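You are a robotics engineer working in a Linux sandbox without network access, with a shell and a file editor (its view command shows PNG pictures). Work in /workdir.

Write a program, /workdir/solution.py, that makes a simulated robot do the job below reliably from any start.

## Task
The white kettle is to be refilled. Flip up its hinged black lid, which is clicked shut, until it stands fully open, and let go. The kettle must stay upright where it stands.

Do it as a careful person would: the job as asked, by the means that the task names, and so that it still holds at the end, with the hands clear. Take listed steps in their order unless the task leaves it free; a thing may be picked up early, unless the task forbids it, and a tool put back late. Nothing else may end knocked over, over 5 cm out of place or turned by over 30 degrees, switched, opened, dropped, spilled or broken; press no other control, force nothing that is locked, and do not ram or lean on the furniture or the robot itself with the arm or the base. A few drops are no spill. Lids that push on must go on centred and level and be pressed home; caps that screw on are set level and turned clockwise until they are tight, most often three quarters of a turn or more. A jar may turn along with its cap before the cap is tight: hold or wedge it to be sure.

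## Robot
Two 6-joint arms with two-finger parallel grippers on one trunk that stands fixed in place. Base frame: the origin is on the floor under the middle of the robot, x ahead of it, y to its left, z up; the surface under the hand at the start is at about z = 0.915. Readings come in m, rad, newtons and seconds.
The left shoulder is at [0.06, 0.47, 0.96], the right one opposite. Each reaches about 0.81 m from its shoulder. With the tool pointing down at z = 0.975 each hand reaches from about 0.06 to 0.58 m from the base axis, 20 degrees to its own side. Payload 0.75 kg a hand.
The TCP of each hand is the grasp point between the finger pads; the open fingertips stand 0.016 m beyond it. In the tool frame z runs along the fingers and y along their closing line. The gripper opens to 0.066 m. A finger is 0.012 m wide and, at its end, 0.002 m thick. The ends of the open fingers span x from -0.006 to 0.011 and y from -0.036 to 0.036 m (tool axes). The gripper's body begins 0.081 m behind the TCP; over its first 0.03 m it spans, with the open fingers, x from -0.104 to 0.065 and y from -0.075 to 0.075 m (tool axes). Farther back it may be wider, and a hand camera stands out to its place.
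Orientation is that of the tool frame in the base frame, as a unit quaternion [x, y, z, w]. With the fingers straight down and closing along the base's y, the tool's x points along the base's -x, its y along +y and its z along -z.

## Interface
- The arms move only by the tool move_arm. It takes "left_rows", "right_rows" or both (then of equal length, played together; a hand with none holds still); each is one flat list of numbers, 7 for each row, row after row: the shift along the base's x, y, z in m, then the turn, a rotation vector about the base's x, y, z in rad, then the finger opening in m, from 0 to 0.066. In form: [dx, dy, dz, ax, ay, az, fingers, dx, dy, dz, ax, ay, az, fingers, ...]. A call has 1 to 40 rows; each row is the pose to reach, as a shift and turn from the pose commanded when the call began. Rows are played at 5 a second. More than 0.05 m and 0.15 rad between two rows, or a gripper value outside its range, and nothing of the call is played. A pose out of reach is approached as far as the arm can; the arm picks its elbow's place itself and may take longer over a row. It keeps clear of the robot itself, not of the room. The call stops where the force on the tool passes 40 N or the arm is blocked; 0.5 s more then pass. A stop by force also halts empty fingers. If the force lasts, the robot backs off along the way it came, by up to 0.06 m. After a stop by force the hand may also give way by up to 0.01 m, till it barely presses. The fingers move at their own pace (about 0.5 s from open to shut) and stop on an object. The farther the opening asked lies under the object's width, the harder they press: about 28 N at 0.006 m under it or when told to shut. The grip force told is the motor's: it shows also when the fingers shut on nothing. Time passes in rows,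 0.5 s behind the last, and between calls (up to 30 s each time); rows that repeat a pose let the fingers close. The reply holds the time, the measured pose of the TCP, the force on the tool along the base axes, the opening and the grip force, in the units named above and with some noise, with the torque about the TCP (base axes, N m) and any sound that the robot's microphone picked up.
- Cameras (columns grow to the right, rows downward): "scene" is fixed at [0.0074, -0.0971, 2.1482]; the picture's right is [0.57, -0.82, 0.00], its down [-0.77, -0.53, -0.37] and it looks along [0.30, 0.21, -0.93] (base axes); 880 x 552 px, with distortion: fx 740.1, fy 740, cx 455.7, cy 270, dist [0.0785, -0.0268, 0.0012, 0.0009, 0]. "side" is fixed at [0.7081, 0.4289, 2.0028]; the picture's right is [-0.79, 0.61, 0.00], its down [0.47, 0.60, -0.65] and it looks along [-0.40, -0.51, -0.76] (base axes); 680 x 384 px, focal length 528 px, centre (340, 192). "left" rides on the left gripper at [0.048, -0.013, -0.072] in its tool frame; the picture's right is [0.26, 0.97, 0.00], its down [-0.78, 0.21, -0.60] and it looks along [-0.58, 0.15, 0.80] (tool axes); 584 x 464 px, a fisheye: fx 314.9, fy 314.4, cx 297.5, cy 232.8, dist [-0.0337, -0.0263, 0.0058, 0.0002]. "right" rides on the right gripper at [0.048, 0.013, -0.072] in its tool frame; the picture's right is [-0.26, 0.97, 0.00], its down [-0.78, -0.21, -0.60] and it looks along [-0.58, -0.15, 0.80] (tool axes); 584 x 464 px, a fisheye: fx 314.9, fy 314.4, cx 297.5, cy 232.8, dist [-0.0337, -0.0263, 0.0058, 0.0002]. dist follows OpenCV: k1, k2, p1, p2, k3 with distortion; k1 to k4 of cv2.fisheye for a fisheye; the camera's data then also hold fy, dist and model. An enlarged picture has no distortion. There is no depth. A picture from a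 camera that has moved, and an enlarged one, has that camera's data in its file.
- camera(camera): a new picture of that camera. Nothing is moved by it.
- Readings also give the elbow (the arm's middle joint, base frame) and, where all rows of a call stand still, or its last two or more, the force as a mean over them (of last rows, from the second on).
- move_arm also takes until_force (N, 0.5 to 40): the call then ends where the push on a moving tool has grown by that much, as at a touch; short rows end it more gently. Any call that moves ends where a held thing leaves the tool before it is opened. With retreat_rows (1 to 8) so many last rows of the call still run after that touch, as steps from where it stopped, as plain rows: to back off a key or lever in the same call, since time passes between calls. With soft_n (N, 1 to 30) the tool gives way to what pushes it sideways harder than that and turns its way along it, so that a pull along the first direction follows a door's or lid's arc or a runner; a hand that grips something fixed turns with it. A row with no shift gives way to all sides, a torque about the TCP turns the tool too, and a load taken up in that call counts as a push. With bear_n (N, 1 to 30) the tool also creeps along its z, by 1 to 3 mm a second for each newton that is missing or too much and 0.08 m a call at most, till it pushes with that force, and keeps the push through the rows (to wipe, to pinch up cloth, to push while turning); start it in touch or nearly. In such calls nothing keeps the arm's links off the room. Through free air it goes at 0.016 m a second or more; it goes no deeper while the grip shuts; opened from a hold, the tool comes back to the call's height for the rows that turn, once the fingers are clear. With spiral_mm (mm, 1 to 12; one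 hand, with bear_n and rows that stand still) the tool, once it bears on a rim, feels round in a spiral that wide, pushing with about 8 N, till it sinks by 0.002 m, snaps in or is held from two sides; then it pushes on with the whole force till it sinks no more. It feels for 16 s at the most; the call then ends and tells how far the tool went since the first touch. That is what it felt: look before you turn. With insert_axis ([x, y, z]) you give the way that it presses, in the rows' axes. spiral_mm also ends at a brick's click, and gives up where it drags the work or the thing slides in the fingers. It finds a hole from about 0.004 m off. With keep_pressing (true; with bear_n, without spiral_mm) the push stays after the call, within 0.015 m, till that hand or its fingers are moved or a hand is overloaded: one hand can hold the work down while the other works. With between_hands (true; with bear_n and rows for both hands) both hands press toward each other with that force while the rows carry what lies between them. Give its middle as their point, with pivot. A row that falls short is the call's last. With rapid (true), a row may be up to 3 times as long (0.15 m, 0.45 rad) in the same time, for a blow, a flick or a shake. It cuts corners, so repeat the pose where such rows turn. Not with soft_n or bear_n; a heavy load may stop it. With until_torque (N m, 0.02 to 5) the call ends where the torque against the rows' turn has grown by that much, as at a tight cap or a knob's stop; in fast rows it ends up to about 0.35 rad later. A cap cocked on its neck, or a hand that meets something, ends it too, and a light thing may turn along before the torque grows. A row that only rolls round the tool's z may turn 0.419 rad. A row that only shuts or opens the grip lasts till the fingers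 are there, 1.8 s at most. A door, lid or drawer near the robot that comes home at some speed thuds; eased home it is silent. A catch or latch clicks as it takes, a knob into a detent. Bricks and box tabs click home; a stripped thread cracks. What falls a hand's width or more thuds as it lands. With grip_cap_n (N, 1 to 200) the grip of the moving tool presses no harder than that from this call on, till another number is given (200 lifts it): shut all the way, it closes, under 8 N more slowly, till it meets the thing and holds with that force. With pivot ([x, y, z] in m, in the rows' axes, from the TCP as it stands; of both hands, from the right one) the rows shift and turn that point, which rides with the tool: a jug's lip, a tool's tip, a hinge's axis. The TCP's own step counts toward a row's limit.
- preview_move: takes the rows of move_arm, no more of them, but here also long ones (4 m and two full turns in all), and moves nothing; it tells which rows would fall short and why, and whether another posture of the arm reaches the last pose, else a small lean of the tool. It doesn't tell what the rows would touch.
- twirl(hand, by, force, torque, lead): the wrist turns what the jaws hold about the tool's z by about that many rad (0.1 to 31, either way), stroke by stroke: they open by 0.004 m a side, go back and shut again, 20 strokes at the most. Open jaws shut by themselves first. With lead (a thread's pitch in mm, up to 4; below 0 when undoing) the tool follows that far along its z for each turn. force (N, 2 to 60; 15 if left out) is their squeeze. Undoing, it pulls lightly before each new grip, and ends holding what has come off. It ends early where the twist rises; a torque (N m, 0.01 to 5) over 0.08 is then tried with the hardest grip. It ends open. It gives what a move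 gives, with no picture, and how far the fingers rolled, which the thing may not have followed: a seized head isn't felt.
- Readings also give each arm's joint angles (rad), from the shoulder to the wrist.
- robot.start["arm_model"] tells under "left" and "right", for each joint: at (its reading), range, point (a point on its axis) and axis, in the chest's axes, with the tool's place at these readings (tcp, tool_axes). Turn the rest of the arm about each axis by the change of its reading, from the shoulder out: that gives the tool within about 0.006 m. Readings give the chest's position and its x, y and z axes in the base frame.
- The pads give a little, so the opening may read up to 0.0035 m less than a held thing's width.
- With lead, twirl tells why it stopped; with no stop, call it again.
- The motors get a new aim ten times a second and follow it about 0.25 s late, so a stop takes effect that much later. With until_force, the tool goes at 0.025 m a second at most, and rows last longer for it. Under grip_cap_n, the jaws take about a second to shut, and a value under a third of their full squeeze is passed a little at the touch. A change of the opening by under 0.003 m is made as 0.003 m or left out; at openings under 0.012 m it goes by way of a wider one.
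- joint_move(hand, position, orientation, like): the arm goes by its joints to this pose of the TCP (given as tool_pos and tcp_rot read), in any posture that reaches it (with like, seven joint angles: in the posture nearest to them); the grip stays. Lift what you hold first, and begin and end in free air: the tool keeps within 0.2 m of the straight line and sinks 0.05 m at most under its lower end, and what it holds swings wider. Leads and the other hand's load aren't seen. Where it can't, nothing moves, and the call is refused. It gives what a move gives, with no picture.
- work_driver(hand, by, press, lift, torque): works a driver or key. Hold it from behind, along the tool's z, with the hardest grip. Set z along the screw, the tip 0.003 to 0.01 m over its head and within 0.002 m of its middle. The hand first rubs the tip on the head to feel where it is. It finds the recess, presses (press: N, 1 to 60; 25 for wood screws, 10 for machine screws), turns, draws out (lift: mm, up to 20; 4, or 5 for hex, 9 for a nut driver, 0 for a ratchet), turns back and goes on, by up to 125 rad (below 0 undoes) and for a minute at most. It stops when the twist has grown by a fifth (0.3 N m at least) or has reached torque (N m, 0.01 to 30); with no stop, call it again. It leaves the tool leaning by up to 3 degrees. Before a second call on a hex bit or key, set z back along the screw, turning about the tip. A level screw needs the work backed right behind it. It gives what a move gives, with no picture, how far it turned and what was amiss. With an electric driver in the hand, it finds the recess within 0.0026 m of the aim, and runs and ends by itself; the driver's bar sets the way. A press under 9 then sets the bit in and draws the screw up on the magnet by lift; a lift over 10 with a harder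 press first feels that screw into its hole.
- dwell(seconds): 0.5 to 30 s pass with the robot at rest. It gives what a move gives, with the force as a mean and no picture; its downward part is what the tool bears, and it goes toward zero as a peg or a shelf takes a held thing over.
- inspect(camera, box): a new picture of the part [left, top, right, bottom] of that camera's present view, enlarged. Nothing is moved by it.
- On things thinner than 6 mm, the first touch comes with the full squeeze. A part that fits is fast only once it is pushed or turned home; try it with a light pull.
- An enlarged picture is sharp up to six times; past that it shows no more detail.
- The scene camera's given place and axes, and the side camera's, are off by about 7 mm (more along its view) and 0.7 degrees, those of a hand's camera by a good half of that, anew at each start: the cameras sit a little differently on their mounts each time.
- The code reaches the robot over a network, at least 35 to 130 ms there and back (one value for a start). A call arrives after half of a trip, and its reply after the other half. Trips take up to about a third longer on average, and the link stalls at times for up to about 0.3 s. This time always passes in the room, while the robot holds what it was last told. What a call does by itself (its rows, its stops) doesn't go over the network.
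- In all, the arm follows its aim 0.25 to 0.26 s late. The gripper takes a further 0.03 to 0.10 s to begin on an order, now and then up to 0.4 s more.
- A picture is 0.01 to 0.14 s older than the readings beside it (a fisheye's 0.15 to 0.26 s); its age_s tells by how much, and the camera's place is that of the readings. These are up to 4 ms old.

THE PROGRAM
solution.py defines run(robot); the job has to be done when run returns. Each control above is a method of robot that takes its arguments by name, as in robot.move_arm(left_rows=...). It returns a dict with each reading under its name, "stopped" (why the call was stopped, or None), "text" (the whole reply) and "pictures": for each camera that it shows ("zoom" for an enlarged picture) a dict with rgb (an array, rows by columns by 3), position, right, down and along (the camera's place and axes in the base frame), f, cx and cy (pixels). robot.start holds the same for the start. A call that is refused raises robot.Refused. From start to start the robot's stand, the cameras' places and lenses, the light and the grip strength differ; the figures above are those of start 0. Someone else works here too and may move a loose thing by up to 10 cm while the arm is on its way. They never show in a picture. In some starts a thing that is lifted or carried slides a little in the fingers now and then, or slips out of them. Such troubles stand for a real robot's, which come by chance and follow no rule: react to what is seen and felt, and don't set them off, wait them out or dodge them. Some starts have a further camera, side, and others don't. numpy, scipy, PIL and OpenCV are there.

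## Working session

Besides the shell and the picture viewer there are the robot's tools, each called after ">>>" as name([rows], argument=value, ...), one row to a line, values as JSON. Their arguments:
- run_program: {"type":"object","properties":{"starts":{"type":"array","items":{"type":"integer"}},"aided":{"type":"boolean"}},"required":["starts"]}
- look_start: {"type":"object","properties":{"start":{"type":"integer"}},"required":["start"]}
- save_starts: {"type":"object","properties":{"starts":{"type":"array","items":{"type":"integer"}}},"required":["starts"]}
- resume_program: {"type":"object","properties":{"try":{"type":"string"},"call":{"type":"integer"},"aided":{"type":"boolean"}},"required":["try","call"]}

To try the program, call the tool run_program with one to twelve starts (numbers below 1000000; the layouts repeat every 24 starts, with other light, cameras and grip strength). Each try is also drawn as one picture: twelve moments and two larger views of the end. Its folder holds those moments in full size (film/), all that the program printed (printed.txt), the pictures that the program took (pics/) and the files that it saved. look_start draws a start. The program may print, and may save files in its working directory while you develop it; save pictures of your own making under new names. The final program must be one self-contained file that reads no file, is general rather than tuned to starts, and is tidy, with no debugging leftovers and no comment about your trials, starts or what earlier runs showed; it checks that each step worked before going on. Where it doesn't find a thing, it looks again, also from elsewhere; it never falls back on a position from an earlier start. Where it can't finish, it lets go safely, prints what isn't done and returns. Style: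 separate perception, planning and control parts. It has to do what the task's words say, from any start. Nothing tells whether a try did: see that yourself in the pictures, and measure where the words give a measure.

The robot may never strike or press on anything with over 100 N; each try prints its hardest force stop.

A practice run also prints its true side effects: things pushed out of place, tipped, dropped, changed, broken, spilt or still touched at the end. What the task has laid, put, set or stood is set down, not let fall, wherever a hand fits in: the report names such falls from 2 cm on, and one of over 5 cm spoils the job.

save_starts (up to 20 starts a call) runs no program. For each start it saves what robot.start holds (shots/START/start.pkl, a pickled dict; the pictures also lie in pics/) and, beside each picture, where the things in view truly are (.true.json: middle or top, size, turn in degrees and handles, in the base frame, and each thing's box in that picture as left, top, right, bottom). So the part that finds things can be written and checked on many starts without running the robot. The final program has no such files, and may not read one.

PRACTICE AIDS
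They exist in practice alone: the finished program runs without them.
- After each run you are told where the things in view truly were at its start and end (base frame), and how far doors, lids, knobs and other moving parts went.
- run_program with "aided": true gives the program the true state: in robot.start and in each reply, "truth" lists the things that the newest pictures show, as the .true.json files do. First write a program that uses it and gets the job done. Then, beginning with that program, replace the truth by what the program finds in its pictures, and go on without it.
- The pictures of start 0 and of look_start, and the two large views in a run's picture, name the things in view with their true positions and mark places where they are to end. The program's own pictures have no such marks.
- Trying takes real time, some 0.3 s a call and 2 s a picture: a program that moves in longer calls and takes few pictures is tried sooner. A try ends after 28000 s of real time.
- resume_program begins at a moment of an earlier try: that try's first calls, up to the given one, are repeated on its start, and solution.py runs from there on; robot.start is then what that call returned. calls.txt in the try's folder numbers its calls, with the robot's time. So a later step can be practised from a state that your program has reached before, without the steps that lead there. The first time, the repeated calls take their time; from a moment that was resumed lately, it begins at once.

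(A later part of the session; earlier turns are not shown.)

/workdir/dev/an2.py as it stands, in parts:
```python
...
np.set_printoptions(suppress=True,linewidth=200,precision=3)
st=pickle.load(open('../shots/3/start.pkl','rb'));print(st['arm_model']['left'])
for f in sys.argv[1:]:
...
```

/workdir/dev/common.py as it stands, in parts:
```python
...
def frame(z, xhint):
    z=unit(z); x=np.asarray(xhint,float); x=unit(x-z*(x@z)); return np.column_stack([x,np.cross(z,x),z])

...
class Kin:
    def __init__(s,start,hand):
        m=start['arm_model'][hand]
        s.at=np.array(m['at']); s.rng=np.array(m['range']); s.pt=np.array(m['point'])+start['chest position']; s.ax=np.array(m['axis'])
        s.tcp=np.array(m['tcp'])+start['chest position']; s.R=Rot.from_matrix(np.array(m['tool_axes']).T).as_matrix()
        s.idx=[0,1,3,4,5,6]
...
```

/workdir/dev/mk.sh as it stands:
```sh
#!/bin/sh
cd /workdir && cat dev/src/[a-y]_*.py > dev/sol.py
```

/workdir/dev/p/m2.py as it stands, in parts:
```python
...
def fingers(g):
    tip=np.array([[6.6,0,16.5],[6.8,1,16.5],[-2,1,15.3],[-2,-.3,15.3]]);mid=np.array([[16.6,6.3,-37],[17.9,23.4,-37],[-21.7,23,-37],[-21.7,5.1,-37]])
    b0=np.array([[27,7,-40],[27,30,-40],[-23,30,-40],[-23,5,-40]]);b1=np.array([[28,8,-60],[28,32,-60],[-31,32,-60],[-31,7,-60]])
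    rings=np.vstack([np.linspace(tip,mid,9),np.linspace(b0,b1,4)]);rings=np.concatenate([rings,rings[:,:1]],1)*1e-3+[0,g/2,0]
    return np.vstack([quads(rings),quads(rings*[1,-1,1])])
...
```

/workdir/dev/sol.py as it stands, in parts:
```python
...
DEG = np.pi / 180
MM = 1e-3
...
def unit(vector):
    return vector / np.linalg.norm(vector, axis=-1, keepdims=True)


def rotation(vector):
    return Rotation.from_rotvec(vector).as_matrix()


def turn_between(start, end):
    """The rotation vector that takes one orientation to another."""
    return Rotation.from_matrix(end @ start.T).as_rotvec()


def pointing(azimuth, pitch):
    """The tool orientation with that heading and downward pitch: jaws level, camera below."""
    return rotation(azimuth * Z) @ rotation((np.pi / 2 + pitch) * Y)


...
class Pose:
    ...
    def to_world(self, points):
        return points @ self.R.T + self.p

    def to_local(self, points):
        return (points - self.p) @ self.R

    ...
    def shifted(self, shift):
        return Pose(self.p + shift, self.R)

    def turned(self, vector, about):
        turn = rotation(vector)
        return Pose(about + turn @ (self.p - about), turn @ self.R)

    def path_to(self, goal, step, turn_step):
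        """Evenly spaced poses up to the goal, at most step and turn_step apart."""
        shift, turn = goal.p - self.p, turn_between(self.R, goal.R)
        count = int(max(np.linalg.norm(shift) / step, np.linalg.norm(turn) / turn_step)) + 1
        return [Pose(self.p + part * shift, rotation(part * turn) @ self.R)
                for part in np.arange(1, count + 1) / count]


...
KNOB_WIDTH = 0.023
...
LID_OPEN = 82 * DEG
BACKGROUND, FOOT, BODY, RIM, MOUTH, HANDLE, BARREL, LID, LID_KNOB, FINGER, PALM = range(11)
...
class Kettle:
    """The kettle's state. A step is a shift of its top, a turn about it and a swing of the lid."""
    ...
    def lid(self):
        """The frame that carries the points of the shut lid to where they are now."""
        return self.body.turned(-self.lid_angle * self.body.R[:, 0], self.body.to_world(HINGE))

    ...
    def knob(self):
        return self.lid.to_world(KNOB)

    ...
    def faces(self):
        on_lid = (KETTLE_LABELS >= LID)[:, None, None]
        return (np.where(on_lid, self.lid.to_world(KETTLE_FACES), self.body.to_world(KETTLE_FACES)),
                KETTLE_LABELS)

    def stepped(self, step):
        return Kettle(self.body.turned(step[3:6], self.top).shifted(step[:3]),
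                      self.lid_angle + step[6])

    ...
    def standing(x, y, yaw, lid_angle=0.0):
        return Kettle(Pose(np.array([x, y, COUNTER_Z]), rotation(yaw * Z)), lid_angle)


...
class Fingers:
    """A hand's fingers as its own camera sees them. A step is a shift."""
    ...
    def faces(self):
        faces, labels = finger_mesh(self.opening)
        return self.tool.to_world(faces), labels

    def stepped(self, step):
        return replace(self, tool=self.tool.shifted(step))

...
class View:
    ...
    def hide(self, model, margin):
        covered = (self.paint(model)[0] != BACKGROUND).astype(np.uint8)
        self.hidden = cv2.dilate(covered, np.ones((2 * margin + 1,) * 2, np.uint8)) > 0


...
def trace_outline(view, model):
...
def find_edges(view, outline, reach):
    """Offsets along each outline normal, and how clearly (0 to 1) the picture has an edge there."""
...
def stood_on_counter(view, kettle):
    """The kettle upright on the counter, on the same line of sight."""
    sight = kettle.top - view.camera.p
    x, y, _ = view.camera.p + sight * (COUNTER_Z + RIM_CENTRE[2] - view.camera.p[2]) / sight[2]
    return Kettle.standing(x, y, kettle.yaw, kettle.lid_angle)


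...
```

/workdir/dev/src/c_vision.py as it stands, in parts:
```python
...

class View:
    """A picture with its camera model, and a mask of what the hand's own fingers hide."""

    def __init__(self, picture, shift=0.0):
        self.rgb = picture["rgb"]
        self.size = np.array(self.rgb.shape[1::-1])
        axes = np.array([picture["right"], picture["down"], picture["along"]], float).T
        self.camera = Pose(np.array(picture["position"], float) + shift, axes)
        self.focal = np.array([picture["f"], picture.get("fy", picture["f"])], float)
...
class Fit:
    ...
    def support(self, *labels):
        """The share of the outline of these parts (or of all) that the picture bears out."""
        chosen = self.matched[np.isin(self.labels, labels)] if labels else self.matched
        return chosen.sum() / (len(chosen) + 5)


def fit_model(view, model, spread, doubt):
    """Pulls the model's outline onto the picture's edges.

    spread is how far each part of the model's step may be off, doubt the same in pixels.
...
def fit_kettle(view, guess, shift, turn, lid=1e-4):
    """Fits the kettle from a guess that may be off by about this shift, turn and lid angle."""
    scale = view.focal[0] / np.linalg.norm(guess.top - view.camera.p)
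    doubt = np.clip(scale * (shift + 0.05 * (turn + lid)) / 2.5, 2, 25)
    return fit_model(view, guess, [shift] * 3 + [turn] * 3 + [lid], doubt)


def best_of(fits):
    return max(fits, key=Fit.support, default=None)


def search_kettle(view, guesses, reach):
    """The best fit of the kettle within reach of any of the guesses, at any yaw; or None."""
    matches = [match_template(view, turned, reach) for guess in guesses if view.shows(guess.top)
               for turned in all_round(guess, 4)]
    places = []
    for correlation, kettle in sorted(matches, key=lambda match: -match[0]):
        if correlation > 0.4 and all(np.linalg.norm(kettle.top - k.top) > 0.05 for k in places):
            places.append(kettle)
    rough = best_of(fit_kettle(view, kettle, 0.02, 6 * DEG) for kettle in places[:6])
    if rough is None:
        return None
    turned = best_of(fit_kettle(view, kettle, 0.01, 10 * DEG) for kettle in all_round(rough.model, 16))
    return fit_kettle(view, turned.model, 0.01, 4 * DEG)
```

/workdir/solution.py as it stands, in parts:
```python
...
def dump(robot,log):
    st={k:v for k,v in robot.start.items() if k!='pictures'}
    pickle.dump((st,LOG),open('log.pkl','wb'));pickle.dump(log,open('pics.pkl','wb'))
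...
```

```bash
cd /workdir/dev && python3 - <<'EOF'
s=open('src/c_vision.py').read()
s=s.replace('''        return chosen.sum() / (len(chosen) + 5)
''','''        return chosen.sum() / (len(chosen) + 5)

    def score(self):
        """Grows with each outline point that is borne out, and falls with each that is not."""
        return np.sum(self.matched - 0.4)
''')
s=s.replace("return max(fits, key=Fit.support, default=None)","return max(fits, key=Fit.score, default=None)")
s=s.replace('''def search_kettle(view, guesses, reach):
    """The best fit of the kettle within reach of any of the guesses, at any yaw; or None."""''','''def fit_any_lid(view, guess, shift, turn):
    """Fits a kettle whose body is about known and whose lid may stand at any angle."""
    return best_of(fit_kettle(view, replace(guess, lid_angle=angle), shift, turn, 4 * DEG)
                   for angle in np.linspace(0, LID_OPEN, 10))


def search_kettle(view, guesses, reach):
    """The kettle, if it is within reach of any of the guesses, at any yaw and lid angle."""''')
s=s.replace('''    return fit_kettle(view, turned.model, 0.01, 4 * DEG)
''','''    fit = fit_any_lid(view, turned.model, 0.01, 4 * DEG)
    return fit.model if fit.support() > MIN_SUPPORT else None


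def find_fingers(view, fingers):
    """The fingers where the picture shows them, or None; they need a light background."""
    across = view.camera.R[:, :2] * 0.004
    fit = best_of(fit_model(view, fingers.stepped(across @ offset), [0.004] * 3, 8)
                  for offset in product((-1, 0, 1), repeat=2))
    return fit.model if fit.support() > MIN_SUPPORT else None
''')
s=s.replace('''class View:''','''MIN_SUPPORT = 0.5


class View:''',1)
open('src/c_vision.py','w').write(s)
EOF
cat > src/d_plan.py <<'EOF'
# ================================================================================================
# Planning
# ================================================================================================

PAD = np.array([0.002, 0.0, 0.006])  # where the knob is to lie in the tool frame
WRIST = np.array([0.0, 0.0, -0.2])
EASY_STRETCH = 0.53  # from shoulder to wrist; beyond it, joint friction reads as a large force
MAX_STRETCH = 0.595
HAND_BOXES = np.array([[(-104, -75, -200), (65, 75, -81)],  # gripper body
                       [(30, -28, -81), (63, 28, -70)],  # camera
                       [(-31, -65, -81), (28, 65, -38)]]) * MM  # roots of the open fingers


class Kinematics:
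    """One arm's joint model."""

    def __init__(self, start, side):
        model, chest = start["arm_model"][side], np.array(start["chest position"])
        self.used = np.flatnonzero(np.linalg.norm(model["axis"], axis=1))
        self.rest = np.array(model["at"])[self.used]
        self.limits = np.array(model["range"])[self.used].T
        self.points = np.array(model["point"])[self.used] + chest
        self.axes = unit(np.array(model["axis"])[self.used])
        self.tool = Pose(model["tcp"] + chest,
                         Rotation.from_matrix(np.transpose(model["tool_axes"])).as_matrix())
        self.shoulder = self.points[1]

    def forward(self, joints):
        """The tool's pose and its Jacobian."""
        link, points, axes = Pose(np.zeros(3), np.eye(3)), [], []
        turns = rotation(self.axes * (joints - self.rest)[:, None])
        for point, axis, turn in zip(self.points, self.axes, turns):
            points.append(link.to_world(point))
            axes.append(link.R @ axis)
            link = link @ Pose(point - turn @ point, turn)
        tool = link @ self.tool
        return tool, np.hstack([np.cross(axes, tool.p - points), axes]).T

    def inverse(self, pose, joints):
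        """The joint angles nearest to the given ones that come closest to the pose."""
        for _ in range(60):
            tool, jacobian = self.forward(joints)
            error = np.r_[pose.p - tool.p, turn_between(tool.R, pose.R)]
            if np.linalg.norm(error) < 1e-5:
                break
            step = np.linalg.solve(jacobian.T @ jacobian + 1e-4 * np.eye(6), jacobian.T @ error)
            joints = np.clip(joints + step / max(1, np.abs(step).max() / 0.3), *self.limits)
        return joints

    def stretch(self, pose):
        return np.linalg.norm(pose.to_world(WRIST) - self.shoulder)

    def follows(self, poses):
        """Whether the arm gets through the poses off its limits and with its wrist bent."""
        joints = self.rest
        for pose in poses:
            joints = self.inverse(pose, joints)
            missed = np.linalg.norm(self.forward(joints)[0].p - pose.p) > 0.001
            if missed or np.abs(joints - self.limits).min() < 0.12 or joints[4] < 0.3:
                return False
        return True


@dataclass(frozen=True)
class Grip:
    """A way of holding the knob, in the lid's frame.

    The jaws keep their place on the knob. The hand pivots about their closing line, from one
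    pitch with the lid shut to another with it open, which keeps it clear of the kettle.
    """
    side: str
    azimuth: float
    pitch_shut: float
    pitch_open: float

    def tool(self, kettle, back=0.0):
        """The tool's pose on the knob, or that far back from it."""
        pitch = np.interp(kettle.lid_angle, [0, LID_OPEN], [self.pitch_shut, self.pitch_open])
        axes = kettle.lid.R @ pointing(self.azimuth, pitch)
        return Pose(kettle.knob - axes @ (PAD + back * Z), axes)


def swing_stages(kettle):
    return [replace(kettle, lid_angle=angle) for angle in np.linspace(0, LID_OPEN, 6)]


def clearance(tool, points):
    """The least distance between the points and the hand behind its fingers."""
    local = tool.to_local(points)[:, None]
    outside = np.maximum(HAND_BOXES[:, 0] - local, local - HAND_BOXES[:, 1])
    return np.linalg.norm(np.maximum(outside, 0), axis=2).min()


def plan_grip(kettle, kinematics):
    """The hand and grip that take the lid through its whole swing most easily, or None."""
    stages = swing_stages(kettle)
    surfaces = [stage.faces()[0][::3, 0] for stage in stages]
    options = []
    for side, azimuth, shut, opened in product(kinematics, np.arange(-180, 180, 6) * DEG,
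                                               np.arange(22, 43, 4) * DEG,
                                               np.arange(20, 81, 15) * DEG):
        grip = Grip(side, azimuth, shut, opened)
        if kinematics[side].stretch(grip.tool(stages[0])) > MAX_STRETCH:
            continue
        tools = [grip.tool(stage) for stage in stages]
        stretch = max(map(kinematics[side].stretch, tools))
        if stretch < MAX_STRETCH:
            room = min(map(clearance, tools, surfaces))
            if room > 0.003:
                cost = max(stretch - EASY_STRETCH, 0) + 0.1 * stretch - min(room, 0.015)
                options.append((cost, grip, tools))
    for _, grip, tools in sorted(options, key=lambda option: option[0]):
        if kinematics[grip.side].follows(tools):
            return grip
    return None


def viewpoint(mount, target, azimuth, pitch, distance):
    """The tool pose of that heading and pitch whose camera looks at the target from that far."""
    axes = pointing(azimuth, pitch)
    return Pose(target - axes @ mount.to_world(distance * Z), axes)


def plan_overview(kettle, grip, mount):
    """Where the worker sees the whole kettle before it closes in."""
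    return viewpoint(mount, kettle.top - 0.04 * Z, kettle.yaw + grip.azimuth, 66 * DEG, 0.31)


def plan_watch(kettle, grip, kinematics, mount):
    """Where the watcher sees the lid most nearly side on, out of the worker's way; or None."""
    target = kettle.top - 0.02 * Z
    worker = np.vstack([grip.tool(stage).to_world(np.outer([0.5, 0.75, 1], WRIST))
                        for stage in swing_stages(kettle)])
    options = []
    for azimuth, distance in product(np.arange(-90, 91, 5) * DEG, (0.31, 0.36, 0.41)):
        tool = viewpoint(mount, target, azimuth, 52 * DEG, distance)
        camera = tool @ mount
        hand = tool.to_world(np.outer([0, 0.5, 1], WRIST))
        apart = np.linalg.norm(hand[:, None] - worker, axis=2).min()
        off_sight = np.linalg.norm(camera.to_local(worker)[:, :2], axis=1).min()
        if kinematics.stretch(tool) < 0.56 and apart > 0.2 and off_sight > 0.08:
            obliqueness = abs(camera.R[:, 2] @ kettle.body.R[:, 1])
            options.append((max(obliqueness, 0.4) + 2 * distance - 0.1 * apart, tool))
    return next((tool for _, tool in sorted(options, key=lambda option: option[0])
                 if kinematics.follows([tool])), None)


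def set_down(kettle, rest):
    """The kettle as it would stand, where it is now, on the surface on which it stood at rest."""
    relative = Kettle(rest.body.inverse() @ kettle.body)
    level = Pose(relative.body.p * [1, 1, 0], rotation(relative.yaw * Z))
    return replace(kettle, body=rest.body @ level)


EOF
sh mk.sh; cat > t_plan.py <<'EOF'
import pickle,time
from sol import *
st=pickle.load(open('/workdir/shots/3/start.pkl','rb'))
K={s:Kinematics(st,s) for s in('left','right')}
def mount(s): return Pose(np.array(st[s+'_tool_pos']),Rotation.from_quat(st[s+'_tcp_rot']).as_matrix()).inverse()@View(st['pictures'][s]).camera
for x,y,yaw in [(.44,.03,0),(.44,-.02,0),(.44,-.07,0),(.44,.13,0),(.44,-.10,0),(.44,-.13,0),(.44,-.17,0),(.36,-.07,0),(.36,-.14,0),(.5,-.02,0),(.5,-.07,0),(.54,-.02,0),(.5,-.14,0),(.44,-.07,25),(.44,-.07,-25)]:
    t=time.time();k=Kettle.standing(x,y,yaw*DEG);g=plan_grip(k,K)
    if g is None: print(x,y,None);continue
    S=swing_stages(k);T=[g.tool(s) for s in S];o='right' if g.side=='left' else 'left';w=plan_watch(k,g,K[o],mount(o))
    q=K[g.side].rest;Q=[]
    for p in T: q=K[g.side].inverse(p,q);Q.append(q[4])
    print(x,y,yaw,g.side,np.round(np.array([g.azimuth,g.pitch_shut,g.pitch_open])/DEG),'str',np.round([K[g.side].stretch(p) for p in T],3),'room',np.round([clearance(p,s.faces()[0][:,0])*1e3 for p,s in zip(T,S)]),'q5',np.round(Q[::5],1),
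      'watch',w and (w.p.round(2),round(np.arctan2(w.R[1,2],w.R[0,2])/DEG),round(K[o].stretch(w),2)),'%.1fs'%(time.time()-t))
EOF
python3 t_plan.py
```

```text
0.44 0.03 0 left [-48.  30.  80.] str [0.501 0.498 0.49  0.479 0.467 0.457] room [15. 24. 32. 34. 34. 34.] q5 [0.5 1. ] watch (array([ 0.25, -0.06,  1.15]), 35, np.float64(0.49)) 0.9s
0.44 -0.02 0 left [-48.  26.  80.] str [0.522 0.519 0.511 0.5   0.487 0.477] room [12. 21. 29. 31. 33. 34.] q5 [0.5 0.9] watch (array([ 0.25, -0.11,  1.15]), 35, np.float64(0.46)) 0.7s
0.44 -0.07 0 left [-54.  22.  80.] str [0.545 0.542 0.535 0.524 0.512 0.502] room [ 8. 16. 21. 27. 32. 36.] q5 [0.4 0.8] watch (array([ 0.24, -0.15,  1.15]), 30, np.float64(0.44)) 0.6s
0.44 0.13 0 left [-42.  30.  65.] str [0.443 0.436 0.426 0.412 0.396 0.382] room [16. 22. 28. 28. 23. 18.] q5 [0.5 1.1] watch (array([0.26, 0.02, 1.15]), 40, np.float64(0.55)) 1.1s
0.44 -0.1 0 left [-54.  22.  80.] str [0.567 0.564 0.555 0.543 0.53  0.518] room [ 8. 16. 21. 27. 32. 36.] q5 [0.5 0.8] watch (array([ 0.24, -0.18,  1.15]), 30, np.float64(0.42)) 0.5s
0.44 -0.13 0 right [-18.  22.  20.] str [0.504 0.526 0.544 0.556 0.562 0.562] room [9. 9. 8. 8. 8. 7.] q5 [1.4 1.6] watch None 0.4s
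0.44 -0.17 0 right [-18.  22.  20.] str [0.474 0.495 0.512 0.523 0.528 0.527] room [9. 9. 8. 8. 8. 7.] q5 [1.3 1.6] watch None 0.5s
0.36 -0.07 0 left [-60.  26.  80.] str [0.52  0.513 0.5   0.484 0.466 0.449] room [12. 21. 26. 31. 35. 38.] q5 [0.5 0.8] watch (array([ 0.16, -0.15,  1.15]), 30, np.float64(0.44)) 0.8s
0.36 -0.14 0 right [-18.  22.  20.] str [0.47  0.493 0.511 0.524 0.53  0.53 ] room [9. 9. 8. 8. 8. 7.] q5 [1.5 1.8] watch None 0.7s
0.5 -0.02 0 left [-48.  22.  65.] str [0.542 0.535 0.524 0.51  0.495 0.483] room [ 8. 15. 15. 15. 14. 11.] q5 [0.4 0.9] watch (array([ 0.31, -0.11,  1.15]), 35, np.float64(0.47)) 0.5s
0.5 -0.07 0 left [-48.  22.  65.] str [0.577 0.568 0.555 0.539 0.522 0.508] room [ 8. 15. 15. 15. 14. 11.] q5 [0.5 0.8] watch (array([ 0.31, -0.16,  1.15]), 35, np.float64(0.44)) 0.4s
0.54 -0.02 0 left [-48.  22.  65.] str [0.566 0.56  0.551 0.538 0.525 0.516] room [ 8. 15. 15. 15. 14. 11.] q5 [0.5 0.9] watch (array([ 0.35, -0.11,  1.15]), 35, np.float64(0.49)) 0.3s
0.5 -0.14 0 right [-18.  22.  20.] str [0.523 0.544 0.56  0.572 0.578 0.578] room [9. 9. 8. 8. 8. 7.] q5 [1.3 1.5] watch None 0.4s
0.44 -0.07 25 right [-6. 22. 20.] str [0.463 0.483 0.5   0.513 0.521 0.525] room [10.  9.  9.  9.  8.  8.] q5 [0.7 1.2] watch (array([0.4 , 0.19, 1.16]), -90, np.float64(0.52)) 0.7s
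0.44 -0.07 -25 left [-30.  22.  50.] str [0.541 0.539 0.532 0.523 0.513 0.504] room [ 9. 14. 19. 24. 19. 11.] q5 [0.4 0.9] watch (array([ 0.18, -0.07,  1.16]), 10, np.float64(0.52)) 0.5s
```

```bash
cd /workdir/dev && cat > src/e_control.py <<'EOF'
# ================================================================================================
# Control
# ================================================================================================

JAWS_OPEN = 0.066
FIRM_GRIP, LIGHT_GRIP = 20, 2  # N
JOINT_SLACK = np.array([3, 12, 6, 4, 3, 4]) * 1e-3  # how far a joint's aim leads before it moves
MAX_ROWS = 36


class Setback(Exception):
    """A step did not work."""


class Arm:
    """One arm with its camera. Its moves allow for the sag and friction of the soft joints."""

    def __init__(self, robot, side):
        self.robot, self.side = robot, side
        self.kinematics = Kinematics(robot.start, side)
        self.read(robot.start)
        self.home = self.command = self.pose
        self.opening = self.width
        self.slack = np.zeros(6)
        self.mount = self.pose.inverse() @ View(robot.start["pictures"][side]).camera
        self.camera_error = None

    def read(self, reply):
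        self.pose = Pose(np.array(reply[f"{self.side}_tool_pos"]),
                         Rotation.from_quat(reply[f"{self.side}_tcp_rot"]).as_matrix())
        self.joints = np.array(reply[f"{self.side}_joint angles"])[self.kinematics.used]
        self.width = reply[f"{self.side}_grip_width"]

    def play(self, commands, **options):
        """Sends tool poses as they are. Returns whether all of them were played."""
        for first in range(0, len(commands), MAX_ROWS):
            batch = commands[first:first + MAX_ROWS]
            rows = [[*(pose.p - self.command.p), *turn_between(self.command.R, pose.R), self.opening]
                    for pose in batch]
            reply = self.robot.move_arm(**{f"{self.side}_rows": np.ravel(rows).tolist()}, **options)
            self.read(reply)
            self.command = self.pose if reply["stopped"] else batch[-1]
            if reply["stopped"]:
                return False
        return True

    def move(self, goal, step=0.02):
        """Goes straight to the goal, leading each joint by its slack in the way it has to turn."""
        joints = self.kinematics.inverse(self.pose, self.joints)
        sag = self.kinematics.inverse(self.command, joints) - joints - self.slack
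        commands = []
        for pose in self.pose.path_to(goal, step, 0.08):
            before, joints = joints, self.kinematics.inverse(pose, joints)
            self.slack = np.clip(self.slack + 8 * (joints - before), -JOINT_SLACK, JOINT_SLACK)
            commands.append(self.kinematics.forward(joints + sag + self.slack)[0])
        return self.play(commands + commands[-1:])

    def travel(self, goal):
        """A move through free air that has to arrive."""
        for _ in range(3):
            if self.move(goal, step=0.03) and np.linalg.norm(self.pose.p - goal.p) < 0.025:
                return
        raise Setback(f"the {self.side} hand was held up on its way")

    def set_jaws(self, opening, force=FIRM_GRIP):
        self.opening = opening
        self.play([self.command] * 6, grip_cap_n=force)

    def look(self):
        """A new picture from the hand's camera, with the fingers masked."""
        picture = self.robot.camera(camera=self.side)["pictures"][self.side]
        known = self.camera_error is not None
        view = View(picture, self.pose.R @ self.camera_error if known else 0.0)
        view.hide(Fingers(self.pose, self.width), 4 if known else 16)
        return view

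    def calibrate_camera(self):
        """Measures how the camera sits on its mount from where it shows the fingers."""
        view = View(self.robot.camera(camera=self.side)["pictures"][self.side])
        fingers = find_fingers(view, Fingers(self.pose, self.width))
        if fingers is None:
            raise Setback(f"the {self.side} camera does not show its fingers clearly")
        self.camera_error = -self.pose.to_local(fingers.tool.p)


EOF
cat > src/f_job.py <<'EOF'
# ================================================================================================
# The job
# ================================================================================================

class LidJob:
    def __init__(self, robot):
        self.robot = robot
        self.arms = {side: Arm(robot, side) for side in ("left", "right")}

    def locate(self):
        places = [Kettle.standing(x, y, 0) for x in (0.33, 0.48, 0.63)
                  for y in np.linspace(-0.45, 0.45, 7)]
        for camera in ("scene", "side"):
            if camera in self.robot.start["pictures"]:
                view = View(self.robot.camera(camera=camera)["pictures"][camera])
                kettle = search_kettle(view, places, 0.09)
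                if kettle:
                    return stood_on_counter(view, kettle)
        raise Setback("the kettle was not found")

    def sight(self, arm, expected):
        kettle = search_kettle(arm.look(), [expected], 0.12)
        if kettle is None:
            raise Setback("the kettle is not where it was")
        return kettle

    def approach(self, kettle):
        worker = self.worker
        worker.travel(plan_overview(kettle, self.grip, worker.mount))
        kettle = self.sight(worker, kettle)
        worker.travel(self.grip.tool(kettle, 0.07))
        worker.calibrate_camera()
        kettle = self.track(kettle, 0.015, 3 * DEG)
        for back in (0.03, 0.012, 0, 0, 0, 0, 0):
            worker.move(self.grip.tool(kettle, back), step=0.01)
            kettle = self.track(kettle, 0.005, 2 * DEG)
            miss = worker.pose.to_local(kettle.knob) - PAD
            if np.all(np.abs(miss) < [0.002, 0.0015, 0.003]):
                return kettle
        raise Setback("the fingers did not get round the knob")

    def track(self, kettle, shift, turn):
        view = self.worker.look()
        across = view.camera.R[:, :2] * shift * 0.7
        fit = best_of(fit_kettle(view, replace(kettle, body=kettle.body.shifted(across @ offset)), shift, turn)
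                      for offset in product((-1, 0, 1), repeat=2))
        if fit.support() < MIN_SUPPORT:
            raise Setback("the lid was lost from sight")
        return fit.model

    def watch(self):
        fit = fit_any_lid(self.watcher.look(), self.seen, 0.004, 1.5 * DEG)
        if fit.support() < 0.35:
            raise Setback("the watcher lost sight of the kettle")
        self.seen = fit.model
        return self.seen

    def holding(self):
        return abs(self.worker.width - KNOB_WIDTH) < 0.005

    def carry_knob(self, shift, lid_angle):
        """Moves the pads by a shift in the kettle's frame and turns the hand for that lid angle."""
        axes = self.grip.tool(replace(self.at_hand, lid_angle=lid_angle)).R
        pads = self.worker.pose.to_world(PAD) + self.at_hand.body.R @ shift
        self.worker.move(Pose(pads - axes @ PAD, axes), step=0.004)
        if not self.holding():
            raise Setback("the knob slipped out of the fingers")

    def shift_for(self, lid_angle):
        goal = replace(set_down(self.seen, self.rest), lid_angle=lid_angle)
        return (goal.knob - self.seen.knob) @ self.rest.body.R

    def unlatch(self):
        for _ in range(15):
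            if self.watch().lid_angle > 5 * DEG:
                return
            self.carry_knob(self.shift_for(self.seen.lid_angle) + 0.004 * Z, 0.0)
        raise Setback("the catch did not give")

    def swing(self):
        for _ in range(20):
            left = LID_OPEN - self.seen.lid_angle
            if left < 2 * DEG:
                return
            angle = self.seen.lid_angle + min(10 * DEG, 0.7 * left + 1 * DEG)
            self.carry_knob(self.shift_for(angle), angle)
            self.watch()
        raise Setback("the lid did not come up")

    def ease_home(self):
        self.worker.set_jaws(0.0, LIGHT_GRIP)
        for _ in range(2):
            self.carry_knob(self.shift_for(self.seen.lid_angle + 2 * DEG), LID_OPEN)
            self.watch()

    def release(self):
        self.worker.set_jaws(0.045)
        self.watch()
        self.worker.move(self.worker.pose.shifted(-0.05 * self.worker.pose.R[:, 2]), step=0.008)
        self.watch()

    def attempt(self):
        kettle = self.locate()
        self.grip = plan_grip(kettle, {side: arm.kinematics for side, arm in self.arms.items()})
        self.worker = self.arms[self.grip.side]
        self.watcher, = (arm for arm in self.arms.values() if arm is not self.worker)
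        self.watcher.travel(plan_watch(kettle, self.grip, self.watcher.kinematics, self.watcher.mount))
        self.seen = self.sight(self.watcher, kettle)
        self.at_hand = self.approach(kettle)
        self.rest = self.watch()
        self.worker.set_jaws(0.0)
        if not self.holding():
            raise Setback("the fingers missed the knob")
        self.unlatch()
        self.swing()
        self.ease_home()
        self.release()


def run(robot):
    try:
        LidJob(robot).attempt()
    except Setback as why:
        print("Not done:", why)
EOF
cat > src/z_debug.py <<'EOF'


# ---------------- development wrapper ----------------
import pickle, time, traceback
_D = dict(n=0, log=[], truth=None, job=None, ims=[], views=[])
def _tr(name):
    for t in _D['truth'] or []:
        if t['name'] == name: return t
def _truth():
    l, k = _tr('kettle lid'), _tr('kettle')
    return 'TRUE lid %s k %s yaw %s tilt %s' % (l and l['now'], k and k['centre'], k and k['yaw'], k and k['tilt']) if l or k else ''
class _Proxy:
    def __init__(s, r): s._r = r; s.start = r.start; s.Refused = r.Refused
    def __getattr__(s, name):
        f = getattr(s._r, name)
        def g(**kw):
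            r = f(**kw); _D['n'] += 1
            if r.get('truth'): _D['truth'] = r['truth']
            if name == 'camera': _D['pic'] = r['pictures'][kw['camera']]
            else: _D['last'] = r
            if r['stopped']: print('   STOP', r['stopped'][:150])
            return r
        return g
def _draw(view, model, text):
    im = (255 * (view.rgb / 255.) ** 0.65).astype(np.uint8).copy()
    if model is not None:
        o = trace_outline(view, model)
        if len(o.pixels):
            off, c = find_edges(view, o, 3); ok = (c * (np.abs(off) < 1.6)).max(1) > .3
            for (x, y), k in zip(o.pixels, ok): cv2.circle(im, (int(x + .5), int(y + .5)), 1, (0, 255, 0) if k else (255, 0, 0), -1)
    if view.fisheye: im = im[::-1, ::-1].copy()
    im = cv2.resize(im, (584, 464)); cv2.putText(im, text, (4, 16), 0, .55, (255, 0, 255), 2)
    cv2.imwrite('fit_%03d.jpg' % _D['n'], im[..., ::-1])
_best_of = best_of
def best_of(fits):
    f = _best_of(fits); _D['fit'] = f; return f
def _wrap(name):
    f = globals()[name]
    def g(view, *a, **k):
        t = time.process_time(); r = f(view, *a, **k); _D['view'] = view
        if name != 'fit_kettle' and name != 'fit_any_lid':
            fit = _D['fit']; _draw(view, fit and fit.model, '%d %s' % (_D['n'], name))
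            print(_D['n'], name, 'sup %.2f' % (fit.support() if fit else 0), _ks(r) if isinstance(r, Kettle) else r and (np.round((r.tool.p - a[0].tool.p) @ r.tool.R * 1e3, 1)), '%.1fs' % (time.process_time() - t), _truth())
        return r
    globals()[name] = g
def _ks(k): return 'knob %s rot %s lid %.1f' % (k.knob.round(4), np.round(Rotation.from_matrix(k.body.R).as_rotvec() / DEG, 1), k.lid_angle / DEG)
for _n in ('search_kettle', 'find_fingers', 'fit_kettle', 'fit_any_lid'): _wrap(_n)
def _meth(cls, name, after):
    f = getattr(cls, name)
    def g(s, *a, **k):
        r = None
        try:
            r = f(s, *a, **k); return r
        finally: after(s, r, *a, **k)
    setattr(cls, name, g)
def _track(s, r, kettle, *a):
    fit = _D['fit']; k = fit.model; _draw(_D['view'], k, '%d track' % _D['n'])
    print(_D['n'], 'track sup %.2f knob %.2f' % (fit.support(), fit.support(LID_KNOB)), _ks(k), 'jump', ((k.knob - kettle.knob) * 1e3).round(1), 'in tool', (s.worker.pose.to_local(k.knob) * 1e3).round(1))
def _watch(s, r, *a, **kw):
    fit = _D['fit']; k = fit.model; _draw(_D['view'], k, '%d watch %.1f' % (_D['n'], k.lid_angle / DEG))
    rest = getattr(s, 'rest', None) or k; rel = rest.body.inverse() @ k.body
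    _D['views'].append((_D['pic'], k.body.p, k.body.R, k.lid_angle, _tr('kettle lid'), _tr('kettle'), s.watcher.pose.p, s.watcher.pose.R))
    print(_D['n'], 'watch sup %.2f lid %.2f' % (fit.support(), fit.support(LID)), 'LID %.1f' % (k.lid_angle / DEG), 'foot', (rel.p * 1e3).round(1), 'rot', np.round(Rotation.from_matrix(rel.R).as_rotvec() / DEG, 1), _truth())
def _move(s, r, goal, *a, **k):
    F = np.array(_D['last'][s.side + '_force']); q = s.kinematics.inverse(s.pose, s.joints)
    print(_D['n'], '  move', s.side[0], 'err', ((s.pose.p - goal.p) * 1e3).round(1), (turn_between(goal.R, s.pose.R) / DEG).round(1), 'lead', ((s.kinematics.inverse(s.command, q) - q) * 1e3).round().astype(int), 'F %.0f' % np.linalg.norm(F), 'w', s.width, 'str %.3f' % s.kinematics.stretch(s.pose))
_meth(LidJob, 'track', _track); _meth(LidJob, 'watch', _watch); _meth(Arm, 'move', _move)
_run = run
def run(robot):
    np.set_printoptions(suppress=True, linewidth=250)
    _D['truth'] = robot.start.get('truth')
    try: _run(_Proxy(robot))
    except Exception: print(traceback.format_exc())
    pickle.dump(_D['views'], open('views.pkl', 'wb'))
EOF
cat > mk.sh <<'EOF'
#!/bin/sh
# mk.sh [d|f]: builds dev/sol.py; d also writes a debug solution.py, f the final one
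cd /workdir && cat dev/src/[a-y]_*.py > dev/sol.py
[ "$1" = d ] && cat dev/sol.py dev/src/z_debug.py > solution.py
[ "$1" = f ] && cp dev/sol.py solution.py
exit 0
EOF
cat > fits.py <<'EOF'
import sys,glob,cv2,numpy as np
fs=sorted(glob.glob(sys.argv[1]+'/fit_*.jpg'))
if len(sys.argv)>2: fs=[f for f in fs if int(f[-7:-4]) in map(int,sys.argv[2].split(','))]
ims=[cv2.imread(f) for f in fs];n=4 if len(ims)<=12 else 6
ims+=[ims[0]*0]*(-len(ims)%n)
S=np.vstack([np.hstack(ims[i:i+n]) for i in range(0,len(ims),n)]);k=min(1,2000/S.shape[1])
cv2.imwrite('/workdir/dev/v.png',cv2.resize(S,None,fx=k,fy=k,interpolation=cv2.INTER_AREA))
EOF
sh mk.sh d; cd /workdir; python3 -c "import solution"
```

```text
(no output)
```

>>> run_program(starts=[3], aided=true)

```text
start 3: the program ran to its end; ended at 4 s after 2 calls; force stops 0; side effects: none; picture: runs/015_start3/film.png
truly, at the start (base frame, m): kettle lid middle [0.439, -0.067, 1.114], turned to -0.0 degrees (shut 0.0, open 82.0); slice of bread middle [0.371, 0.45, 0.922]; cereal dispenser knob middle [0.551, -0.35, 1.067], turned to -0.0 degrees (shut 0.0, open 360.0); slice of bread middle [0.371, 0.31, 0.922]; toaster cancel button middle [0.525, 0.48, 0.953], slid to -0.0 (shut 0.0, open 0.002); toaster browning dial middle [0.521, 0.42, 0.953], turned to 100.0 degrees (shut 0.0, open 250.0); dispenser tap middle [0.555, -0.7, 1.114], turned to 0.0 degrees (shut 0.0, open 50.0); toaster lever middle [0.631, 0.45, 1.041], slid to -0.0 (shut 0.0, open 0.076); cereal dispenser middle [0.64, -0.35, 1.1], turned -90.0 degrees; toaster middle [0.662, 0.45, 1.01], turned -90.0 degrees; iced tea dispenser middle [0.658, -0.7, 1.079], turned -90.0 degrees; breakfast drawers top drawer middle [0.491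, -0.451, 0.754], slid to 0.0 (shut 0.0, open 0.42)
truly, at the end (base frame, m): kettle lid middle [0.439, -0.067, 1.114], turned to -0.0 degrees (shut 0.0, open 82.0); slice of bread middle [0.371, 0.45, 0.922]; cereal dispenser knob middle [0.551, -0.35, 1.067], turned to -0.0 degrees (shut 0.0, open 360.0); slice of bread middle [0.371, 0.31, 0.922]; toaster cancel button middle [0.525, 0.48, 0.953], slid to -0.0 (shut 0.0, open 0.002); toaster browning dial middle [0.521, 0.42, 0.953], turned to 100.0 degrees (shut 0.0, open 250.0); dispenser tap middle [0.555, -0.7, 1.114], turned to 0.0 degrees (shut 0.0, open 50.0); toaster lever middle [0.631, 0.45, 1.041], slid to -0.0 (shut 0.0, open 0.076); cereal dispenser middle [0.64, -0.35, 1.1], turned -90.0 degrees; toaster middle [0.662, 0.45, 1.01], turned -90.0 degrees; iced tea dispenser middle [0.658, -0.7, 1.079], turned -90.0 degrees; breakfast drawers top drawer middle [0.491, -0.451, 0.754], slid to 0.0 (shut 0.0, open 0.42)
truly, parts that move: kettle lid turns from 0 (shut) to 82 (open) degrees: -0 at the start, -0 to -0 on the way, -0 at the end; cereal dispenser knob turns from 0 (shut) to 360 (open) degrees: -0 at the start, -0 to -0 on the way, -0 at the end; toaster cancel button slides from 0 (shut) to 2 (open) mm: -0 at the start, -0 to -0 on the way, -0 at the end; toaster browning dial turns from 0 (shut) to 250 (open) degrees: 100 at the start, 100 to 100 on the way, 100 at the end; dispenser tap turns from 0 (shut) to 50 (open) degrees: 0 at the start, 0 to 0 on the way, 0 at the end; toaster lever slides from 0 (shut) to 76 (open) mm: -0 at the start, -0 to -0 on the way, -0 at the end; breakfast drawers top drawer slides from 0 (shut) to 420 (open) mm: 0 at the start, 0 to 0 on the way, 0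 at the end
1 search_kettle sup 0.67 knob [ 0.4469 -0.089   1.1266] rot [-0.1  0.6  0.9] lid -0.6 3.6s TRUE lid -0.0 k None yaw None tilt None
Traceback (most recent call last):
  File "solution.py", line 902, in g
    r = f(s, *a, **k); return r
  File "solution.py", line 696, in move
    return self.play(commands + commands[-1:])
           ~~~~~~~~~^^^^^^^^^^^^^^^^^^^^^^^^^^
  File "solution.py", line 680, in play
    reply = self.robot.move_arm(**{f"{self.side}_rows": np.ravel(rows).tolist()}, **options)
  File "solution.py", line 866, in g
    r = f(**kw); _D['n'] += 1
Refused: 0.0661 is not a number from 0 to 0.066

During handling of the above exception, another exception occurred:

Traceback (most recent call last):
  File "solution.py", line 921, in run
    try: _run(_Proxy(robot))
         ~~~~^^^^^^^^^^^^^^^
  File "solution.py", line 847, in run
    LidJob(robot).attempt()
    ~~~~~~~~~~~~~~~~~~~~~^^
  File "solution.py", line 832, in attempt
    self.watcher.travel(plan_watch(kettle, self.grip, self.watcher.kinematics, self.watcher.mount))
    ~~~~~~~~~~~~~~~~~~~^^^^^^^^^^^^^^^^^^^^^^^^^^^^^^^^^^^^^^^^^^^^^^^^^^^^^^^^^^^^^^^^^^^^^^^^^^^^
  File "solution.py", line 701, in travel
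    if self.move(goal, step=0.03) and np.linalg.norm(self.pose.p - goal.p) < 0.025:
       ~~~~~~~~~^^^^^^^^^^^^^^^^^
  File "solution.py", line 903, in g
    finally: after(s, r, *a, **k)
             ~~~~~^^^^^^^^^^^^^^^
  File "solution.py", line 914, in _move
    F = np.array(_D['last'][s.side + '_force']); q = s.kinematics.inverse(s.pose, s.joints)
                 ~~^^^^^^^^
KeyError: 'last'
```

```bash
cd /workdir/dev && sed -i 's/self.opening = self.width/self.opening = JAWS_OPEN/' src/e_control.py && sh mk.sh d; wc -l src/*
```

```text
   76 src/a_head.py
  156 src/b_models.py
  254 src/c_vision.py
  154 src/d_plan.py
   85 src/e_control.py
  124 src/f_job.py
   74 src/z_debug.py
  923 total
```

>>> run_program(starts=[3], aided=true)

```text
start 3: the program ran to its end; ended at 70 s after 54 calls; force stops 0; side effects: none; picture: runs/016_start3/film.png
truly, at the start (base frame, m): kettle lid middle [0.439, -0.067, 1.114], turned to -0.0 degrees (shut 0.0, open 82.0); slice of bread middle [0.371, 0.45, 0.922]; cereal dispenser knob middle [0.551, -0.35, 1.067], turned to -0.0 degrees (shut 0.0, open 360.0); slice of bread middle [0.371, 0.31, 0.922]; toaster cancel button middle [0.525, 0.48, 0.953], slid to -0.0 (shut 0.0, open 0.002); toaster browning dial middle [0.521, 0.42, 0.953], turned to 100.0 degrees (shut 0.0, open 250.0); dispenser tap middle [0.555, -0.7, 1.114], turned to 0.0 degrees (shut 0.0, open 50.0); toaster lever middle [0.631, 0.45, 1.041], slid to -0.0 (shut 0.0, open 0.076); cereal dispenser middle [0.64, -0.35, 1.1], turned -90.0 degrees; toaster middle [0.662, 0.45, 1.01], turned -90.0 degrees; iced tea dispenser middle [0.658, -0.7, 1.079], turned -90.0 degrees; breakfast drawers top drawer middle [0.491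, -0.451, 0.754], slid to 0.0 (shut 0.0, open 0.42)
truly, at the end (base frame, m): kettle lid middle [0.423, -0.012, 1.171], turned to 81.8 degrees (shut 0.0, open 82.0); kettle middle [0.428, -0.033, 1.013], turned 102.0 degrees; kettle base middle [0.63, 0.088, 0.926], turned -90.0 degrees; slice of bread middle [0.371, 0.31, 0.922]; cereal dispenser knob middle [0.551, -0.35, 1.067], turned to -0.0 degrees (shut 0.0, open 360.0)
truly, parts that move: kettle lid turns from 0 (shut) to 82 (open) degrees: -0 at the start, -0 to 81.8 on the way, 81.8 at the end; cereal dispenser knob turns from 0 (shut) to 360 (open) degrees: -0 at the start, -0 to -0 on the way, -0 at the end; toaster cancel button slides from 0 (shut) to 2 (open) mm: -0 at the start, -0 to -0 on the way, -0 at the end; toaster browning dial turns from 0 (shut) to 250 (open) degrees: 100 at the start, 100 to 100 on the way, 100 at the end; dispenser tap turns from 0 (shut) to 50 (open) degrees: 0 at the start, 0 to 0 on the way, 0 at the end; toaster lever slides from 0 (shut) to 76 (open) mm: -0 at the start, -0 to -0 on the way, -0 at the end; breakfast drawers top drawer slides from 0 (shut) to 420 (open) mm: 0 at the start, 0 to 0 on the way, 0 at the end; kettle switch turns from 0 (shut) to 14 (open) degrees: -0 at the start, -0 to -0 on the way, 0 at the end
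 1.4 -0.2 -1.1] [-0.4  0.3  0.3] lead [  7 -53   0   5  17   6] F 26 w 0.0228 str 0.529
33 watch sup 0.60 lid 0.57 LID 31.8 foot [ 1.2 -4.3 -0.2] rot [-0.1  0.1  1. ] TRUE lid 36.1 k [0.44, -0.043, 1.013] yaw 91.0 tilt 0
34   move l err [-1.6 -1.7 -1.9] [-0.2  0.4 -0.2] lead [  4 -55  -3  -7  18  11] F 26 w 0.0228 str 0.524
35 watch sup 0.60 lid 0.64 LID 42.4 foot [ 0.5 -4.3  0.2] rot [-0.3 -0.1  0.7] TRUE lid 43.4 k [0.439, -0.042, 1.014] yaw 91.0 tilt 1
36   move l err [-0.1  0.8  0.5] [-0.1 -0.1 -0.2] lead [  6 -53  -5 -12  13  16] F 25 w 0.0228 str 0.518
37 watch sup 0.62 lid 0.68 LID 52.7 foot [ 0.6 -4.1  0.2] rot [-0.2 -0.1  0.6] TRUE lid 53.5 k [0.439, -0.043, 1.014] yaw 91.0 tilt 1
38   move l err [-0.3 -0.7  0.1] [ 0.2 -0.4  0.1] lead [  4 -53  -3  -5  18  16] F 26 w 0.0228 str 0.512
39 watch sup 0.63 lid 0.69 LID 61.3 foot [ 0.4 -3.8  0.4] rot [-0.2 -0.2  1.1] TRUE lid 62.7 k [0.439, -0.042, 1.014] yaw 92.0 tilt 1
40   move l err [-4.8 -2.1 -0.1] [-0.  -0.1 -0.5] lead [ -4 -31 -10  -9  16  23] F 9 w 0.022 str 0.505
41 watch sup 0.62 lid 0.67 LID 68.2 foot [-2.8 -0.5 -0.5] rot [-0.2  0.5  4.6] TRUE lid 68.9 k [0.434, -0.039, 1.013] yaw 96.0 tilt 0
42   move l err [ 0.9 -0.6  0.1] [0.2 0.3 0. ] lead [ -4 -52  -2   1  18   8] F 25 w 0.0217 str 0.498
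43 watch sup 0.62 lid 0.67 LID 76.3 foot [-3.1  1.1 -0.4] rot [-0.2  0.5  6.3] TRUE lid 76.7 k [0.433, -0.037, 1.013] yaw 97.0 tilt 0
44   move l err [0.8 1.  0.3] [-0.   0.3  0.3] lead [ -3 -49  -4   1  21   2] F 25 w 0.0217 str 0.492
45 watch sup 0.63 lid 0.66 LID 80.1 foot [-3.3  2.6 -0.4] rot [-0.2  0.6  7.5] TRUE lid 80.8 k [0.432, -0.036, 1.013] yaw 98.0 tilt 0
47   move l err [ 0.5 -0.  -0.1] [-0.4 -0.1 -0.2] lead [ -1 -52  -5  -9  14  13] F 24 w 0.022 str 0.490
48 watch sup 0.63 lid 0.66 LID 79.7 foot [-4.2  3.8 -0.4] rot [-0.3  0.5  8.9] TRUE lid 81.0 k [0.431, -0.035, 1.013] yaw 100.0 tilt 0
49   move l err [-0.4  0.3  0. ] [ 0.3  0.1 -0.2] lead [  6 -51  -3  -7   6  11] F 23 w 0.022 str 0.488
50 watch sup 0.62 lid 0.67 LID 79.4 foot [-5.6  5.8 -0.6] rot [-0.3  0.7 10.6] TRUE lid 80.5 k [0.428, -0.033, 1.013] yaw 101.0 tilt 0
52 watch sup 0.62 lid 0.68 LID 80.4 foot [-5.7  5.9 -0.8] rot [-0.3  0.7 11.1] TRUE lid 81.3 k [0.428, -0.033, 1.013] yaw 102.0 tilt 0
53   move l err [-0.7 -0.1  3.6] [-0.7 -0.1  0.1] lead [ -7 -33  -4 -14  13   9] F 18 w 0.0452 str 0.459
54 watch sup 0.63 lid 0.69 LID 80.3 foot [-5.6  5.9 -0.7] rot [-0.4  0.7 11.2] TRUE lid 81.8 k [0.428, -0.033, 1.013] yaw 102.0 tilt 0
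```

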